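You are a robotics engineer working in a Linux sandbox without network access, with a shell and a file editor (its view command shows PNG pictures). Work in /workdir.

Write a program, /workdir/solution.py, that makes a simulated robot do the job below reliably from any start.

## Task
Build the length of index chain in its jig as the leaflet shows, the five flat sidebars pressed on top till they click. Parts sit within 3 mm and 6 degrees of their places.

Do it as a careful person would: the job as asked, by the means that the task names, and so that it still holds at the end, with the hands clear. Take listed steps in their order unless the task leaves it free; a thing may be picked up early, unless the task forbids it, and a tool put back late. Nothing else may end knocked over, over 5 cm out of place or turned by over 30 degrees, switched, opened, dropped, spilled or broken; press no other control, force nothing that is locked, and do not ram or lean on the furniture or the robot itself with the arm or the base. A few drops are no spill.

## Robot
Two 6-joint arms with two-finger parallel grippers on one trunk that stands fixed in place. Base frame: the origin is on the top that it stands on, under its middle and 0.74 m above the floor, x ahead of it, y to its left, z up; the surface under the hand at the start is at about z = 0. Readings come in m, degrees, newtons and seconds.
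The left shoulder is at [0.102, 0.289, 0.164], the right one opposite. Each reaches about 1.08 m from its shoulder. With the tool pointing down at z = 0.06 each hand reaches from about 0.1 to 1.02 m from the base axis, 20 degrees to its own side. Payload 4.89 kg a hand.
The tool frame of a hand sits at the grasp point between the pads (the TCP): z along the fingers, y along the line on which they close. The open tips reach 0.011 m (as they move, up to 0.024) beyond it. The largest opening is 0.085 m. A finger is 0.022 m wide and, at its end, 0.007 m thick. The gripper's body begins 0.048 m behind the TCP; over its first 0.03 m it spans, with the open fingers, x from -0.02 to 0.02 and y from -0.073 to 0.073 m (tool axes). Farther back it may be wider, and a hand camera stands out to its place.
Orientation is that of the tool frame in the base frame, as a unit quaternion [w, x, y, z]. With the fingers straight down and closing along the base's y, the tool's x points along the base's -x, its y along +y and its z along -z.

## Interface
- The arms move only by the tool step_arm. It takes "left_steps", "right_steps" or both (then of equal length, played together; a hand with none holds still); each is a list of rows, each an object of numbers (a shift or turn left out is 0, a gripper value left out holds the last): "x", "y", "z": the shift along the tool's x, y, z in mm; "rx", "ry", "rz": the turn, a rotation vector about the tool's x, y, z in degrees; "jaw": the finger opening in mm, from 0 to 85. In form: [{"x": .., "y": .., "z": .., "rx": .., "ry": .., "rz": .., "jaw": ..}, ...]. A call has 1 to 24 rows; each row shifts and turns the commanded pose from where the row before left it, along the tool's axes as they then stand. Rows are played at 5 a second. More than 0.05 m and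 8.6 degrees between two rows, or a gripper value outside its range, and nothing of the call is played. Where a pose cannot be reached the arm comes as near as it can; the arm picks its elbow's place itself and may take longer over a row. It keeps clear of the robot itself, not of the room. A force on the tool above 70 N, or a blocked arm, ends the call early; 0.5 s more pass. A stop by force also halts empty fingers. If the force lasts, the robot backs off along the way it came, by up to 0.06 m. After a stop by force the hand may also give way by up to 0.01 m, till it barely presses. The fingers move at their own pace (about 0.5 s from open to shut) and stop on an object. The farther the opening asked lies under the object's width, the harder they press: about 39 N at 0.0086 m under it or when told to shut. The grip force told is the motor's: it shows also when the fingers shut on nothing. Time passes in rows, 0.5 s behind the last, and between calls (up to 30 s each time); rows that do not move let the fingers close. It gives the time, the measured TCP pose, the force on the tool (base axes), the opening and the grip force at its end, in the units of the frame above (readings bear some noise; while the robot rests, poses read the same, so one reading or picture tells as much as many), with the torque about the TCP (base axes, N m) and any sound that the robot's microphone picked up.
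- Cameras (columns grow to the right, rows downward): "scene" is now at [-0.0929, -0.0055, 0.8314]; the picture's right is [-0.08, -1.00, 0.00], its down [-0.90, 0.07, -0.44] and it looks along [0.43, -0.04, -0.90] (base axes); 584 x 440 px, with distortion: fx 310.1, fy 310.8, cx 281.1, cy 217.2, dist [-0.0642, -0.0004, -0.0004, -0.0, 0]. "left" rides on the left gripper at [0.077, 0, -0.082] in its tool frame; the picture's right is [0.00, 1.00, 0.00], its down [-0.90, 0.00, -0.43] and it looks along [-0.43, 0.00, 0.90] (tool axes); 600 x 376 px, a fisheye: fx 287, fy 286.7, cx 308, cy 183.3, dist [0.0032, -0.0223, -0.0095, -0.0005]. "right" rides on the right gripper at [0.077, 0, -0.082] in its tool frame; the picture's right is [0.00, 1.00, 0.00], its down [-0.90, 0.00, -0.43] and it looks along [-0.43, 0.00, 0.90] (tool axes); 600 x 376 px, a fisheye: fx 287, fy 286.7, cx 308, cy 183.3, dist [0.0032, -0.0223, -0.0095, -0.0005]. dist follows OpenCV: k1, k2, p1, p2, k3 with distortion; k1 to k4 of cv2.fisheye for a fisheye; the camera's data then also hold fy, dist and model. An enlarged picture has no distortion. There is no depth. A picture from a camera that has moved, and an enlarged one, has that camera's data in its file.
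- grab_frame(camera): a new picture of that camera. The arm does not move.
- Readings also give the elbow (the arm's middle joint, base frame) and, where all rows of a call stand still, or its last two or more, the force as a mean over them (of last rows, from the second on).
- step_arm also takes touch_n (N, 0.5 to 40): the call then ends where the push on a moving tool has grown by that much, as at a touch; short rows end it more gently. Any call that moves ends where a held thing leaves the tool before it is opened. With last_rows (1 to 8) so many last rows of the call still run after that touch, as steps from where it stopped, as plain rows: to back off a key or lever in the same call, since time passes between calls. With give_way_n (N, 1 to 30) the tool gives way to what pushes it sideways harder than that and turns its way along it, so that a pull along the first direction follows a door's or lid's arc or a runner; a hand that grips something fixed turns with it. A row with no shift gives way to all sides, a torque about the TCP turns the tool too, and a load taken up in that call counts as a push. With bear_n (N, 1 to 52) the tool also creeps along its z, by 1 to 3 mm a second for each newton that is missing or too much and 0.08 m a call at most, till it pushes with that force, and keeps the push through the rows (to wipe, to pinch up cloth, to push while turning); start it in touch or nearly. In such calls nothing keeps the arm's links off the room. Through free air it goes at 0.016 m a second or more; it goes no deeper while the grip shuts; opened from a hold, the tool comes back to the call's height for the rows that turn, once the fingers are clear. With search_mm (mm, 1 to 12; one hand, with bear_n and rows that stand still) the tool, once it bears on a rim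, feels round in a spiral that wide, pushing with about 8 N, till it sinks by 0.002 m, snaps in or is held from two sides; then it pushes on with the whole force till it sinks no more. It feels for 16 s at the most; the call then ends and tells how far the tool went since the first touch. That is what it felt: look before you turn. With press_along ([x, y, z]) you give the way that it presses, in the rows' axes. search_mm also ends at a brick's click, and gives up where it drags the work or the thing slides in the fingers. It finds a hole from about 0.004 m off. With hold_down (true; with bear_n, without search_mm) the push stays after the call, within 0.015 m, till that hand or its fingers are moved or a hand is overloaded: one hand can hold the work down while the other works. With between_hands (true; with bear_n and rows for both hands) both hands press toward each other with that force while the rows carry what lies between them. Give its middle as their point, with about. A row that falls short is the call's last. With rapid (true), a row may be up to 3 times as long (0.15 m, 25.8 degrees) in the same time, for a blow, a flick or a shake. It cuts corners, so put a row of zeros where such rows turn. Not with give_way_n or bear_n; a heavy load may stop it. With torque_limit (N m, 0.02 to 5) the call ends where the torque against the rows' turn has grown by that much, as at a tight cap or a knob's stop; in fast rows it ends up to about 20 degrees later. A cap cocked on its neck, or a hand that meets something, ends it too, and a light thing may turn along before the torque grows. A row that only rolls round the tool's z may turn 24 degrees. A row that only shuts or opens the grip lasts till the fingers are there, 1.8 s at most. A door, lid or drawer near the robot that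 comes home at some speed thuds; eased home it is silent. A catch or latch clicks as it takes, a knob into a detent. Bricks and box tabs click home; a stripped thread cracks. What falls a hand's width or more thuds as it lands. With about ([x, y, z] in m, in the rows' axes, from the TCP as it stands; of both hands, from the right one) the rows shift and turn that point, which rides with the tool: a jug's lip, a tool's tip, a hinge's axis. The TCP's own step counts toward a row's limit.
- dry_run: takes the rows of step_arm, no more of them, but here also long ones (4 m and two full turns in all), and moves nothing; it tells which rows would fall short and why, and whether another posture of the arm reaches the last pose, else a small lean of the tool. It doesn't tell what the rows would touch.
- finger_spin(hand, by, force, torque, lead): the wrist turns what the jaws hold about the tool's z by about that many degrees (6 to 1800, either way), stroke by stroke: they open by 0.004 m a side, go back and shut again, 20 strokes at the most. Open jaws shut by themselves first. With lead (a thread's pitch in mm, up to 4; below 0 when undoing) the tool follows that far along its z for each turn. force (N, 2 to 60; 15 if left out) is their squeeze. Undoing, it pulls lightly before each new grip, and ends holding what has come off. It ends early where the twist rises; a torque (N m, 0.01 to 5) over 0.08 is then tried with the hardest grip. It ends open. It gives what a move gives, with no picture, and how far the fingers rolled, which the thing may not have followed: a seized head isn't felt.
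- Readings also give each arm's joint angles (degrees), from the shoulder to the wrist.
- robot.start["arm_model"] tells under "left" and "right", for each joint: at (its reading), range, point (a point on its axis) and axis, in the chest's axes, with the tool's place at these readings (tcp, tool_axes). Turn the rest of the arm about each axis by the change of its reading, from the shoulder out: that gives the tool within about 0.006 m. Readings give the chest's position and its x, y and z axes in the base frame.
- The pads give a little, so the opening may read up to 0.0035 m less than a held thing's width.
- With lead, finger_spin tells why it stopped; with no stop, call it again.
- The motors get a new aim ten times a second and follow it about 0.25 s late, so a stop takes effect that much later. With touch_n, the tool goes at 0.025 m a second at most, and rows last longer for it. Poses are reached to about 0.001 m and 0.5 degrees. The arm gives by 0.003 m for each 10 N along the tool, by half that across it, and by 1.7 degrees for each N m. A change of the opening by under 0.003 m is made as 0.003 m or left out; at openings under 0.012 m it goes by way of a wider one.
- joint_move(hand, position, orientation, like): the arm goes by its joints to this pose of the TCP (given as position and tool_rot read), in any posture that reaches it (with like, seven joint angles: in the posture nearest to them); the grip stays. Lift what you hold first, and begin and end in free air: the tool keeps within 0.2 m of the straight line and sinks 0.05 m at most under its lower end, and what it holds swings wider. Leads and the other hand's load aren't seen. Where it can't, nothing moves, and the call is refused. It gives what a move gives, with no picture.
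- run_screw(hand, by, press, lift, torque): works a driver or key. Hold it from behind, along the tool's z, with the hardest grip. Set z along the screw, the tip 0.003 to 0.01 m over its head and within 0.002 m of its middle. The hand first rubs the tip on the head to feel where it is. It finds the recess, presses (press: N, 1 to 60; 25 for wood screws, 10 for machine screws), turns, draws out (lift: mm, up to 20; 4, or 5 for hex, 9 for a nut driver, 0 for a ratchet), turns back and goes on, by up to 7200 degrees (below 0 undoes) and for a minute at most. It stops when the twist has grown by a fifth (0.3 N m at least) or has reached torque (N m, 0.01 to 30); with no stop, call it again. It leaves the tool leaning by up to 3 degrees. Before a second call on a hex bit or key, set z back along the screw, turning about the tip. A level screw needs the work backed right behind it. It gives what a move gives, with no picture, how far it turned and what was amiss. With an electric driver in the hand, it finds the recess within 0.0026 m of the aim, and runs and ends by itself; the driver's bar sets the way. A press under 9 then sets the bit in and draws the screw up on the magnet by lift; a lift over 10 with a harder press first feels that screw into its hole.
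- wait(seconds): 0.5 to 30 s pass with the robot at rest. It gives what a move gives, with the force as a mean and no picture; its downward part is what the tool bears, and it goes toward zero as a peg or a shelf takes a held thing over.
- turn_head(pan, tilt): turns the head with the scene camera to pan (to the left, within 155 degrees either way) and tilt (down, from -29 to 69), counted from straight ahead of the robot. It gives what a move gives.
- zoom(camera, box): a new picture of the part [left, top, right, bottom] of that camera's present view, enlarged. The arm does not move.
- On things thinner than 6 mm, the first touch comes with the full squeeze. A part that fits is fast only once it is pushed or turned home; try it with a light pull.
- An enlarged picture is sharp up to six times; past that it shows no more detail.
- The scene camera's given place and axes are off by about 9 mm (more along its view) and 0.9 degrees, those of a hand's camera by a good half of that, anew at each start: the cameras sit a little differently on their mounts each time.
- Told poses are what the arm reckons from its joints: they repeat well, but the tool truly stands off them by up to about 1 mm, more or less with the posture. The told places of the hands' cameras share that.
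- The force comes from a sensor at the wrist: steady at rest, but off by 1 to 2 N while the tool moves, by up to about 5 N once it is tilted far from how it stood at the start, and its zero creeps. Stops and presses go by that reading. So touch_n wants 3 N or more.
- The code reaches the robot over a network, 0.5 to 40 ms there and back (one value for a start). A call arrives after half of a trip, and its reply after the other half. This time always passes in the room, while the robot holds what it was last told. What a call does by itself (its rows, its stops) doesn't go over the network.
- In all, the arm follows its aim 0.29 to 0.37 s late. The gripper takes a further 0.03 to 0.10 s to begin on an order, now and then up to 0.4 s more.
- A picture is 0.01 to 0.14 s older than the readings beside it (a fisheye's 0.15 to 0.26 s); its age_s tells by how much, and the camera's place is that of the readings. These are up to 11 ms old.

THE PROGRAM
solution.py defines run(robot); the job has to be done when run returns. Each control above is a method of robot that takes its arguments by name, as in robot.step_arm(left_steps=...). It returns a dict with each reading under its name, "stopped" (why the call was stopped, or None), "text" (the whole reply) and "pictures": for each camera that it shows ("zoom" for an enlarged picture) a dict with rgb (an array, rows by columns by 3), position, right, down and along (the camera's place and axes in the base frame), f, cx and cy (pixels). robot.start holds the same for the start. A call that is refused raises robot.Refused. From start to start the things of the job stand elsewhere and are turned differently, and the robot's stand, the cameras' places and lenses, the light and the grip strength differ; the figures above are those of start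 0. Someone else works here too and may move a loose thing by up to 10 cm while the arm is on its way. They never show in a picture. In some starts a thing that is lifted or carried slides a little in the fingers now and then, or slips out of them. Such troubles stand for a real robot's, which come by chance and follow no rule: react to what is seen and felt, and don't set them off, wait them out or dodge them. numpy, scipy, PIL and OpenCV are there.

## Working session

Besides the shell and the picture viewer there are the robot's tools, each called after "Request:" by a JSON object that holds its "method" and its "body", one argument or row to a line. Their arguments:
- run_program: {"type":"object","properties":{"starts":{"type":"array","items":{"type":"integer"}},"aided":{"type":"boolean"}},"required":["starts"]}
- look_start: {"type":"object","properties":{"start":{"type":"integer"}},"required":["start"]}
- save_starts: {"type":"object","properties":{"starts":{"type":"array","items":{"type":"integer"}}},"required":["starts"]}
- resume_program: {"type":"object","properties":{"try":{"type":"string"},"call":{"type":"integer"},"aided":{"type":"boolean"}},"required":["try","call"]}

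Start 0 reads:
time_s: 0.0
left_position: [0.5578, 0.4381, 0.2612]
left_tool_rot: [0.0, 0.0, 1.0, 0.0]
left_ft_force: [0.0, 0.0, 0.0]
left_ft_torque: [0.0, 0.0, 0.0]
left_opening: 0.0852
left_grasp_force: 0.1
left_joint angles: [-17.7, -0.4, 0.0, 103.0, 102.6, 90.0, -17.8]
left_elbow: [0.0599, 0.4119, 0.589]
right_position: [0.4751, -0.0024, 0.279]
right_tool_rot: [0.0, 0.001, 1.0, 0.0]
right_ft_force: [0.0, 0.0, 0.0]
right_ft_torque: [0.0, 0.0, 0.0]
right_opening: 0.0852
right_grasp_force: 0.1
right_joint angles: [32.0, 11.7, 0.0, 87.0, 98.7, 90.0, 32.1]
right_elbow: [0.129, -0.3679, 0.5802]
chest position: [-0.0, 0.0002, 0.1642]
chest axes: [[1.0, -0.0002, 0.0], [0.0002, 1.0, 0.0], [0.0, 0.0, 1.0]]
head pan, tilt: [-4.6, 64.2]
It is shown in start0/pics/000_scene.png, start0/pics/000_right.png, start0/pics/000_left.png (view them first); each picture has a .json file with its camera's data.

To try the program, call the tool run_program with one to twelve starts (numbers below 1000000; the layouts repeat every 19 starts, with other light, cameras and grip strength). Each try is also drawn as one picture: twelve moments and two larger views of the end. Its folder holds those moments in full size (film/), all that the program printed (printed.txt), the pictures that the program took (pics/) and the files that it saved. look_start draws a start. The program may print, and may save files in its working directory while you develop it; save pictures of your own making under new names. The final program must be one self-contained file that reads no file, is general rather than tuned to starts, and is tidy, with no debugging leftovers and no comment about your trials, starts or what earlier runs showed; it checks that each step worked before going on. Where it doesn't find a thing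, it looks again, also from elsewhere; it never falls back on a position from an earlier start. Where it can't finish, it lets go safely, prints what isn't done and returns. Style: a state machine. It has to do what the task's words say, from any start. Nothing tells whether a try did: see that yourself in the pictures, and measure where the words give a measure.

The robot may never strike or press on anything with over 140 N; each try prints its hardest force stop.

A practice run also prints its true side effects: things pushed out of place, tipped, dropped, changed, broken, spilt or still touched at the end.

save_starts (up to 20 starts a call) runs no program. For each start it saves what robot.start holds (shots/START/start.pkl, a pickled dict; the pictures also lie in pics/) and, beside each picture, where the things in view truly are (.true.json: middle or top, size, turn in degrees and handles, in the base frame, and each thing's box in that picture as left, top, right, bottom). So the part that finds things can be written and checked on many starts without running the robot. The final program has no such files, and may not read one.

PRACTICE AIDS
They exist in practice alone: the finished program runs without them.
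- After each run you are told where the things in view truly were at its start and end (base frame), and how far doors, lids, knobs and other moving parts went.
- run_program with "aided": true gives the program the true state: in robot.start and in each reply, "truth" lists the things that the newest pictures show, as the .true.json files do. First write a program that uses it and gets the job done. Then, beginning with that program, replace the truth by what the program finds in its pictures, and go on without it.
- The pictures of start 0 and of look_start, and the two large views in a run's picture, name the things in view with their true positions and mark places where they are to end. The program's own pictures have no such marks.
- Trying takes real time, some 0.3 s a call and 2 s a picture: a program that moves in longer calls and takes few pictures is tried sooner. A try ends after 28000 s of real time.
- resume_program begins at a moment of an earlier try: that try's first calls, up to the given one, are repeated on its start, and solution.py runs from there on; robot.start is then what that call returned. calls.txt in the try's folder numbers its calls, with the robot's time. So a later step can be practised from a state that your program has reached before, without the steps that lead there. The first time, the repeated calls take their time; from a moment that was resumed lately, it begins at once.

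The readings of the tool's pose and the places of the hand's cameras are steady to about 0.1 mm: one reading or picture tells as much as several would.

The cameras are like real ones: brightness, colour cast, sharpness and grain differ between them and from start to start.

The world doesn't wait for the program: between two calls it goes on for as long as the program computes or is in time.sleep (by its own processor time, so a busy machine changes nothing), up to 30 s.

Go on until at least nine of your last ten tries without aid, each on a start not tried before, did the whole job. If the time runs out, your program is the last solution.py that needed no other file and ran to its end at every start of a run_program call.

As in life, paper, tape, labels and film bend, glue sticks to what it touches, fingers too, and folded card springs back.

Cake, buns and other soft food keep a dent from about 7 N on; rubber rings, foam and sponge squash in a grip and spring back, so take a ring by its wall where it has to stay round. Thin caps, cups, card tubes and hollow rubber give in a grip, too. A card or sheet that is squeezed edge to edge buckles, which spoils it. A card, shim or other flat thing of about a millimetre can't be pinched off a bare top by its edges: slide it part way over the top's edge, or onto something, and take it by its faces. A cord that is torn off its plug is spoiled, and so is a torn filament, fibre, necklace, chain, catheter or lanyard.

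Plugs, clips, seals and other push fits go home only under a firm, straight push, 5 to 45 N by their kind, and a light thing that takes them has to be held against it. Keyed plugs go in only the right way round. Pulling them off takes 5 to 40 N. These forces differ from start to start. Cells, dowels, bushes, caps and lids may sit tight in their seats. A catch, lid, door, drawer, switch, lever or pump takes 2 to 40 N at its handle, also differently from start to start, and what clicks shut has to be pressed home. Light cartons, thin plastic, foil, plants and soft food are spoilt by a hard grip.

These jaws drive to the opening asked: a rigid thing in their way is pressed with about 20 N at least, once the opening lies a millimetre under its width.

```bash
cd /workdir; ls -laR . | head -50; for f in start0/pics/*.json; do echo $f; cat $f; echo; done; nproc; free -g
```

```text
.:
total 16
drwxr-xr-x  4 agent agent 4096 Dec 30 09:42 .
drwxr-xr-x 22 root  root  4096 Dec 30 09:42 ..
drwxr-xr-x  2 agent agent 4096 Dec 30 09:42 pics
drwxr-xr-x  3 agent agent 4096 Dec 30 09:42 start0

./pics:
total 8
drwxr-xr-x 2 agent agent 4096 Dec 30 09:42 .
drwxr-xr-x 4 agent agent 4096 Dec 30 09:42 ..

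./start0:
total 12
drwxr-xr-x 3 agent agent 4096 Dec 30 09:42 .
drwxr-xr-x 4 agent agent 4096 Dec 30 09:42 ..
drwxr-xr-x 2 agent agent 4096 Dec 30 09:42 pics

./start0/pics:
total 992
drwxr-xr-x 2 agent agent   4096 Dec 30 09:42 .
drwxr-xr-x 3 agent agent   4096 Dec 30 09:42 ..
-rw-r--r-- 1 agent agent    271 Jan  1  1970 000_left.json
-rw-r--r-- 1 agent agent 289088 Jan  1  1970 000_left.png
-rw-r--r-- 1 agent agent    275 Jan  1  1970 000_right.json
-rw-r--r-- 1 agent agent 342688 Jan  1  1970 000_right.png
-rw-r--r-- 1 agent agent    276 Jan  1  1970 000_scene.json
-rw-r--r-- 1 agent agent 358114 Jan  1  1970 000_scene.png
start0/pics/000_left.json
{"position": [0.4819, 0.4378, 0.3424], "right": [-0.0, 1.0, -0.0012], "down": [0.9025, 0.0005, 0.4305], "along": [0.4305, -0.001, -0.9025], "f": 287.0, "cx": 308.0, "cy": 183.3, "fy": 286.7, "dist": [0.0032, -0.0223, -0.0095, -0.0005], "model": "fisheye", "age_s": 0.215}
start0/pics/000_right.json
{"position": [0.3984, -0.0014, 0.3594], "right": [0.0006, 1.0, -0.0012], "down": [0.9024, 0.0001, 0.4309], "along": [0.4309, -0.0014, -0.9024], "f": 287.0, "cx": 308.0, "cy": 183.3, "fy": 286.7, "dist": [0.0032, -0.0223, -0.0095, -0.0005], "model": "fisheye", "age_s": 0.191}
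start0/pics/000_scene.json
{"position": [-0.0929, -0.0055, 0.8314], "right": [-0.0811, -0.9967, 0.0], "down": [-0.8971, 0.0729, -0.4358], "along": [0.4344, -0.0353, -0.9], "f": 310.1, "cx": 281.1, "cy": 217.2, "fy": 310.8, "dist": [-0.0642, -0.0004, -0.0004, -0.0, 0], "model": "radial", "age_s": 0.111}
2
               total        used        free      shared  buff/cache   available
Mem:               3           0           3           0           0           3
Swap:              0           0           0
```

View /workdir/start0/pics/000_scene.png

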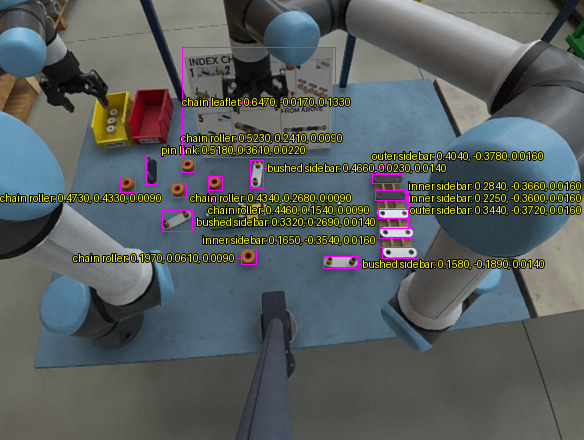

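View /workdir/start0/pics/000_right.png

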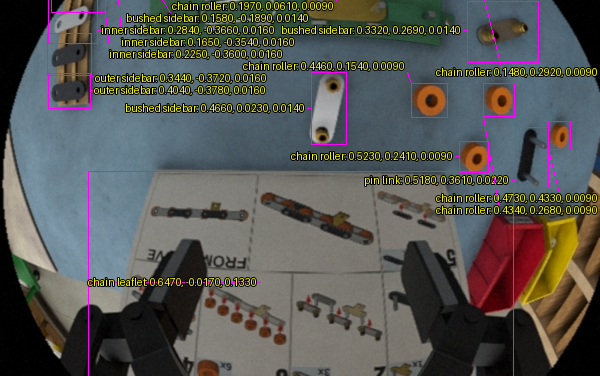

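View /workdir/start0/pics/000_left.png

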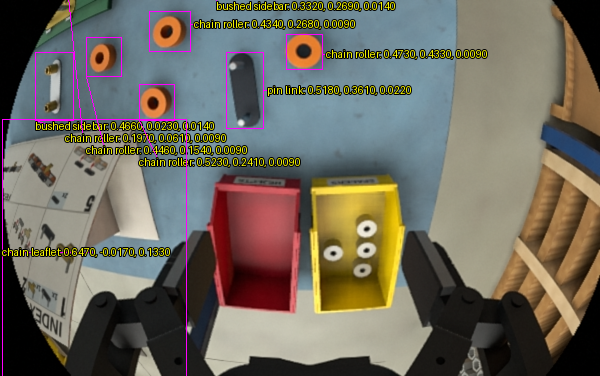

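Request:
{"method": "save_starts", "body": {
  "starts": [0,1,2,3,4,5,6,7,8,9,10,11,12,13,14,15,16,17,18]
}}

```text
shots/0: start.pkl, pics/000_scene.true.json, pics/000_right.true.json, pics/000_left.true.json
shots/1: start.pkl, pics/000_scene.true.json, pics/000_right.true.json, pics/000_left.true.json
shots/2: start.pkl, pics/000_scene.true.json, pics/000_right.true.json, pics/000_left.true.json
shots/3: start.pkl, pics/000_scene.true.json, pics/000_right.true.json, pics/000_left.true.json
shots/4: start.pkl, pics/000_scene.true.json, pics/000_right.true.json, pics/000_left.true.json
shots/5: start.pkl, pics/000_scene.true.json, pics/000_right.true.json, pics/000_left.true.json
shots/6: start.pkl, pics/000_scene.true.json, pics/000_right.true.json, pics/000_left.true.json
shots/7: start.pkl, pics/000_scene.true.json, pics/000_right.true.json, pics/000_left.true.json
shots/8: start.pkl, pics/000_scene.true.json, pics/000_right.true.json, pics/000_left.true.json
shots/9: start.pkl, pics/000_scene.true.json, pics/000_right.true.json, pics/000_left.true.json
shots/10: start.pkl, pics/000_scene.true.json, pics/000_right.true.json, pics/000_left.true.json
shots/11: start.pkl, pics/000_scene.true.json, pics/000_right.true.json, pics/000_left.true.json
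shots/12: start.pkl, pics/000_scene.true.json, pics/000_right.true.json, pics/000_left.true.json
shots/13: start.pkl, pics/000_scene.true.json, pics/000_right.true.json, pics/000_left.true.json
shots/14: start.pkl, pics/000_scene.true.json, pics/000_right.true.json, pics/000_left.true.json
shots/15: start.pkl, pics/000_scene.true.json, pics/000_right.true.json, pics/000_left.true.json
shots/16: start.pkl, pics/000_scene.true.json, pics/000_right.true.json, pics/000_left.true.json
shots/17: start.pkl, pics/000_scene.true.json, pics/000_right.true.json, pics/000_left.true.json
shots/18: start.pkl, pics/000_scene.true.json, pics/000_right.true.json, pics/000_left.true.json
```

```bash
cd /workdir; ls -R shots/0; cat shots/0/pics/000_scene.true.json; echo; python3 -c "
import pickle
d=pickle.load(open('shots/0/start.pkl','rb'))
for k,v in d.items():
    if k=='pictures':
        for c,p in v.items(): print(c,{a:(b if a!='rgb' else b.shape) for a,b in p.items()})
    else: print(k,':',v)
"; python3 -V; pip list 2>/dev/null
```

```text
shots/0:
pics
start.pkl

shots/0/pics:
000_left.json
000_left.png
000_left.true.json
000_right.json
000_right.png
000_right.true.json
000_scene.json
000_scene.png
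000_scene.true.json
{"time_s": 0.0, "things": [{"name": "pin link", "centre": [0.518, 0.361, 0.022], "size": [0.094, 0.03, 0.043], "yaw": 5.0, "tilt": 0, "foot_top_z": [0.0, 0.043], "box": [146, 155, 157, 184]}, {"name": "bushed sidebar", "centre": [0.332, 0.269, 0.014], "size": [0.094, 0.03, 0.029], "yaw": 116.0, "tilt": 0, "foot_top_z": [0.0, 0.029], "box": [162, 210, 192, 231]}, {"name": "chain roller", "centre": [0.148, 0.292, 0.009], "size": [0.04, 0.04, 0.018], "yaw": 134.0, "tilt": 0, "foot_top_z": [0.0, 0.018]}, {"name": "chain roller", "centre": [0.473, 0.433, 0.009], "size": [0.04, 0.04, 0.018], "yaw": -155.0, "tilt": 0, "foot_top_z": [0.0, 0.018], "box": [120, 177, 135, 192]}, {"name": "bushed sidebar", "centre": [0.466, 0.023, 0.014], "size": [0.094, 0.03, 0.029], "yaw": -10.0, "tilt": 0, "foot_top_z": [0.0, 0.029], "box": [250, 160, 263, 188]}, {"name": "chain roller", "centre": [0.434, 0.268, 0.009], "size": [0.04, 0.04, 0.018], "yaw": 88.0, "tilt": 0, "foot_top_z": [0.0, 0.018], "box": [171, 183, 186, 197]}, {"name": "chain roller", "centre": [0.197, 0.061, 0.009], "size": [0.04, 0.04, 0.018], "yaw": 153.0, "tilt": 0, "foot_top_z": [0.0, 0.018], "box": [241, 249, 256, 264]}, {"name": "bushed sidebar", "centre": [0.158, -0.189, 0.014], "size": [0.094, 0.03, 0.029], "yaw": 83.0, "tilt": 0, "foot_top_z": [0.0, 0.029], "box": [323, 256, 358, 268]}, {"name": "chain roller", "centre": [0.446, 0.154, 0.009], "size": [0.04, 0.04, 0.018], "yaw": -82.0, "tilt": 0, "foot_top_z": [0.0, 0.018], "box": [208, 176, 222, 190]}, {"name": "chain roller", "centre": [0.523, 0.241, 0.009], "size": [0.04, 0.04, 0.018], "yaw": 73.0, "tilt": 0, "foot_top_z": [0.0, 0.018], "box": [181, 159, 195, 172]}, {"name": "inner sidebar", "centre": [0.165, -0.354, 0.016], "size": [0.094, 0.03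, 0.005], "yaw": -96.0, "tilt": 0, "foot_top_z": [0.014, 0.019], "box": [382, 247, 417, 258]}, {"name": "inner sidebar", "centre": [0.225, -0.36, 0.016], "size": [0.094, 0.03, 0.005], "yaw": -96.0, "tilt": 0, "foot_top_z": [0.014, 0.019], "box": [379, 228, 413, 238]}, {"name": "inner sidebar", "centre": [0.284, -0.366, 0.016], "size": [0.094, 0.03, 0.005], "yaw": -96.0, "tilt": 0, "foot_top_z": [0.014, 0.019], "box": [378, 209, 409, 218]}, {"name": "outer sidebar", "centre": [0.344, -0.372, 0.016], "size": [0.094, 0.03, 0.005], "yaw": -96.0, "tilt": 0, "foot_top_z": [0.014, 0.019], "box": [375, 190, 406, 200]}, {"name": "outer sidebar", "centre": [0.404, -0.378, 0.016], "size": [0.094, 0.03, 0.005], "yaw": -96.0, "tilt": 0, "foot_top_z": [0.014, 0.019], "box": [372, 174, 403, 183]}, {"name": "chain leaflet", "centre": [0.647, -0.017, 0.133], "size": [0.42, 0.193, 0.265], "yaw": -91.0, "tilt": 0, "foot_top_z": [0.0, 0.265], "box": [182, 47, 335, 157]}]}
stopped : None
text : time_s: 0.0
left_position: [0.5578, 0.4381, 0.2612]
left_tool_rot: [0.0, 0.0, 1.0, 0.0]
left_ft_force: [0.0, 0.0, 0.0]
left_ft_torque: [0.0, 0.0, 0.0]
left_opening: 0.0852
left_grasp_force: 0.1
left_joint angles: [-17.7, -0.4, 0.0, 103.0, 102.6, 90.0, -17.8]
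left_elbow: [0.0599, 0.4119, 0.589]
right_position: [0.4751, -0.0024, 0.279]
right_tool_rot: [0.0, 0.001, 1.0, 0.0]
right_ft_force: [0.0, 0.0, 0.0]
right_ft_torque: [0.0, 0.0, 0.0]
right_opening: 0.0852
right_grasp_force: 0.1
right_joint angles: [32.0, 11.7, 0.0, 87.0, 98.7, 90.0, 32.1]
right_elbow: [0.129, -0.3679, 0.5802]
chest position: [-0.0, 0.0002, 0.1642]
chest axes: [[1.0, -0.0002, 0.0], [0.0002, 1.0, 0.0], [0.0, 0.0, 1.0]]
head pan, tilt: [-4.6, 64.2]
time_s : 0.0
left_position : [0.5578, 0.4381, 0.2612]
left_tool_rot : [0.0, 0.0, 1.0, 0.0]
left_ft_force : [0.0, 0.0, 0.0]
left_ft_torque : [0.0, 0.0, 0.0]
left_opening : 0.0852
left_grasp_force : 0.1
left_joint angles : [-17.7, -0.4, 0.0, 103.0, 102.6, 90.0, -17.8]
left_elbow : [0.0599, 0.4119, 0.589]
right_position : [0.4751, -0.0024, 0.279]
right_tool_rot : [0.0, 0.001, 1.0, 0.0]
right_ft_force : [0.0, 0.0, 0.0]
right_ft_torque : [0.0, 0.0, 0.0]
right_opening : 0.0852
right_grasp_force : 0.1
right_joint angles : [32.0, 11.7, 0.0, 87.0, 98.7, 90.0, 32.1]
right_elbow : [0.129, -0.3679, 0.5802]
chest position : [-0.0, 0.0002, 0.1642]
chest axes : [[1.0, -0.0002, 0.0], [0.0002, 1.0, 0.0], [0.0, 0.0, 1.0]]
head pan, tilt : [-4.6, 64.2]
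scene {'position': array([-0.0929, -0.0055,  0.8314]), 'right': array([-0.0811, -0.9967,  0.    ]), 'down': array([-0.8971,  0.0729, -0.4358]), 'along': array([ 0.4344, -0.0353, -0.9   ]), 'f': 310.1, 'cx': 281.1, 'cy': 217.2, 'fy': 310.8, 'dist': array([-0.0642, -0.0004, -0.0004, -0.    ,  0.    ]), 'model': 'radial', 'age_s': 0.111, 'rgb': (440, 584, 3)}
right {'position': array([ 0.3984, -0.0014,  0.3594]), 'right': array([ 6.0e-04,  1.0e+00, -1.2e-03]), 'down': array([9.024e-01, 1.000e-04, 4.309e-01]), 'along': array([ 0.4309, -0.0014, -0.9024]), 'f': 287.0, 'cx': 308.0, 'cy': 183.3, 'fy': 286.7, 'dist': array([ 0.0032, -0.0223, -0.0095, -0.0005]), 'model': 'fisheye', 'age_s': 0.191, 'rgb': (376, 600, 3)}
left {'position': array([0.4819, 0.4378, 0.3424]), 'right': array([-0.    ,  1.    , -0.0012]), 'down': array([9.025e-01, 5.000e-04, 4.305e-01]), 'along': array([ 0.4305, -0.001 , -0.9025]), 'f': 287.0, 'cx': 308.0, 'cy': 183.3, 'fy': 286.7, 'dist': array([ 0.0032, -0.0223, -0.0095, -0.0005]), 'model': 'fisheye', 'age_s': 0.215, 'rgb': (376, 600, 3)}
arm_model : {'left': {'at': [-17.72, -0.37, 0.0, 103.04, 102.65, 90.0, -17.75], 'range': [[-170.0, 170.0], [-95.0, 112.0], [0.0, 0.0], [2.0, 164.0], [-66.0, 273.0], [-170.0, 170.0], [-175.0, 175.0]], 'point': [[0.06, 0.42, 0.0], [0.102, 0.2885, 0.0], [0.102, 0.2885, 0.0], [0.0595, 0.4125, 0.425], [0.4238, 0.5289, 0.3391], [0.4625, 0.4079, 0.3391], [0.5577, 0.4384, 0.239]], 'axis': [[0.0, 0.0, -1.0], [-0.3044, 0.9526, 0.0], [0.0, 0.0, 0.0], [-0.3044, 0.9526, 0.0], [0.3044, -0.9526, 0.0], [0.9526, 0.3044, -0.0003], [0.0003, 0.0001, 1.0]], 'slides': [False, False, False, False, False, False, False], 'tcp': [0.5577, 0.4383, 0.097], 'tool_axes': [[-1.0, 0.0006, 0.0003], [0.0006, 1.0, -0.0001], [-0.0003, -0.0001, -1.0]]}, 'right':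 {'at': [32.04, 11.68, 0.0, 87.0, 98.68, 90.02, 32.11], 'range': [[-170.0, 170.0], [-95.0, 112.0], [0.0, 0.0], [2.0, 164.0], [-66.0, 273.0], [-170.0, 170.0], [-175.0, 175.0]], 'point': [[0.06, -0.42, 0.0], [-0.0132, -0.303, 0.0], [-0.0132, -0.303, 0.0], [0.1292, -0.3684, 0.4162], [0.4577, -0.1628, 0.3571], [0.3903, -0.0552, 0.3571], [0.4751, -0.0022, 0.2571]], 'axis': [[0.0, 0.0, 1.0], [-0.5306, 0.8476, 0.0], [0.0, 0.0, 0.0], [-0.5306, 0.8476, 0.0], [0.5306, -0.8476, 0.0], [-0.8476, -0.5306, 0.0], [0.0003, -0.0003, -1.0]], 'slides': [False, False, False, False, False, False, False], 'tcp': [0.4751, -0.0022, 0.1151], 'tool_axes': [[-1.0, 0.0011, -0.0003], [0.0011, 1.0, -0.0003], [0.0003, -0.0003, -1.0]]}}
Python 3.13.15
```

```bash
cd /workdir; mkdir -p tmp; python3 -c "
import pickle, numpy as np, cv2
from PIL import Image
ims=[]
for s in range(19):
    d=pickle.load(open(f'shots/{s}/start.pkl','rb'))
    ims.append(d['pictures']['scene']['rgb'])
    print(s,d['left_position'],d['right_position'],d['head pan, tilt'],d['chest position'], d['pictures']['scene']['position'],d['pictures']['scene']['rgb'].shape,d['pictures']['left']['rgb'].shape, d['pictures']['left']['f'],d['pictures']['left']['model'])
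ims.append(ims[0]*0)
for k in range(4):
    sub=ims[k*6:k*6+6]
    while len(sub)<6: sub.append(ims[0]*0)
    Image.fromarray(np.vstack([np.hstack(sub[:3]),np.hstack(sub[3:])])).save(f'tmp/m{k}.png')
d=pickle.load(open(f'shots/0/start.pkl','rb'))
Image.fromarray(d['pictures']['scene']['rgb']).resize((1752,1320),Image.LANCZOS).save('tmp/s0.png')
Image.fromarray(d['pictures']['right']['rgb']).rotate(180).resize((1800,1128),Image.LANCZOS).save('tmp/r0.png')
"; python3 -c "import cv2,scipy,numpy;print(cv2.__version__,scipy.__version__,numpy.__version__)"
```

```text
0 [0.5578, 0.4381, 0.2612] [0.4751, -0.0024, 0.279] [-4.6, 64.2] [-0.0, 0.0002, 0.1642] [-0.0929 -0.0055  0.8314] (440, 584, 3) (376, 600, 3) 287.0 fisheye
1 [0.5122, 0.3399, 0.2813] [0.5566, -0.0701, 0.2514] [-0.4, 65.1] [0.0001, 0.0002, 0.1639] [-9.400e-02 -5.000e-04  8.303e-01] (440, 584, 3) (376, 600, 3) 287.0 fisheye
2 [0.5171, 0.2181, 0.3498] [0.535, -0.1697, 0.3482] [-0.4, 66.2] [-0.0, 0.0001, 0.1641] [-9.57e-02 -5.00e-04  8.29e-01] (440, 584, 3) (376, 600, 3) 287.0 fisheye
3 [0.6835, 0.3889, 0.2727] [0.5308, -0.1812, 0.3594] [0.8, 66.2] [-0.0, 0.0001, 0.1639] [-0.0957  0.0009  0.829 ] (440, 584, 3) (376, 600, 3) 287.0 fisheye
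4 [0.5238, 0.4391, 0.2535] [0.5597, -0.0428, 0.3373] [5.5, 59.8] [-0.0001, 0.0001, 0.164] [-0.087   0.007   0.8368] (440, 584, 3) (376, 600, 3) 287.0 fisheye
5 [0.5586, 0.3439, 0.2802] [0.5492, -0.1121, 0.3023] [-7.8, 62.1] [-0.0001, -0.0, 0.1641] [-0.0905 -0.0095  0.8339] (440, 584, 3) (376, 600, 3) 287.0 fisheye
6 [0.4952, 0.4146, 0.2967] [0.4745, -0.0132, 0.3484] [7.5, 63.6] [-0.0001, -0.0001, 0.164] [-0.0926  0.0089  0.832 ] (440, 584, 3) (376, 600, 3) 287.0 fisheye
7 [0.5298, 0.5157, 0.2623] [0.5605, -0.0268, 0.331] [-5.3, 61.5] [0.0, 0.0001, 0.1639] [-0.0892 -0.0065  0.8346] (440, 584, 3) (376, 600, 3) 287.0 fisheye
8 [0.5564, 0.3719, 0.2916] [0.3935, -0.6506, 0.3611] [-5.4, 66.3] [0.0001, 0.0001, 0.164] [-0.0961 -0.0061  0.8289] (440, 584, 3) (376, 600, 3) 287.0 fisheye
9 [0.4858, 0.3575, 0.2994] [0.5608, -0.0002, 0.3083] [-7.2, 57.4] [0.0001, 0.0002, 0.1639] [-0.0841 -0.0095  0.8399] (440, 584, 3) (376, 600, 3) 287.0 fisheye
10 [0.5025, 0.5969, 0.2893] [0.3845, 0.0544, 0.2987] [0.7, 64.4] [-0.0001, 0.0001, 0.1638] [-9.300e-02  8.000e-04  8.312e-01] (440, 584, 3) (376, 600, 3) 287.0 fisheye
11 [0.4572, 0.3255, 0.3372] [0.6082, -0.5632, 0.2642] [-13.7, 64.5] [0.0001, 0.0001, 0.1638] [-0.095  -0.0158  0.831 ] (440, 584, 3) (376, 600, 3) 287.0 fisheye
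12 [0.5228, 0.4422, 0.3521] [0.5575, -0.0612, 0.2961] [3.9, 62.6] [-0.0001, 0.0, 0.1639] [-0.0907  0.0048  0.8332] (440, 584, 3) (376, 600, 3) 287.0 fisheye
13 [0.5393, 0.2601, 0.2858] [0.541, -0.1491, 0.3401] [0.9, 67.1] [0.0001, 0.0002, 0.1639] [-0.097   0.001   0.8281] (440, 584, 3) (376, 600, 3) 287.0 fisheye
14 [0.4725, 0.4028, 0.2923] [0.5591, -0.0385, 0.3199] [-15.4, 58.9] [-0.0001, -0.0, 0.164] [-0.0881 -0.0197  0.838 ] (440, 584, 3) (376, 600, 3) 287.0 fisheye
15 [0.4976, 0.2594, 0.2918] [0.5438, -0.139, 0.3044] [-4.4, 64.1] [-0.0, 0.0001, 0.164] [-0.0927 -0.0051  0.8315] (440, 584, 3) (376, 600, 3) 287.0 fisheye
16 [0.5609, 0.019, 0.3526] [0.5483, -0.5231, 0.3348] [-9.8, 64.2] [-0.0001, 0.0001, 0.1639] [-0.0938 -0.0114  0.8313] (440, 584, 3) (376, 600, 3) 287.0 fisheye
17 [0.5339, 0.5541, 0.2583] [0.4747, 0.0174, 0.3143] [5.4, 61.6] [-0.0001, -0.0001, 0.164] [-0.0894  0.0066  0.8345] (440, 584, 3) (376, 600, 3) 287.0 fisheye
18 [0.2912, 0.7669, 0.3099] [0.4737, 0.03, 0.3111] [38.4, 68.8] [0.0001, -0.0, 0.164] [-0.1125  0.0377  0.8262] (440, 584, 3) (376, 600, 3) 287.0 fisheye
4.12.0 1.16.1 2.3.5
```

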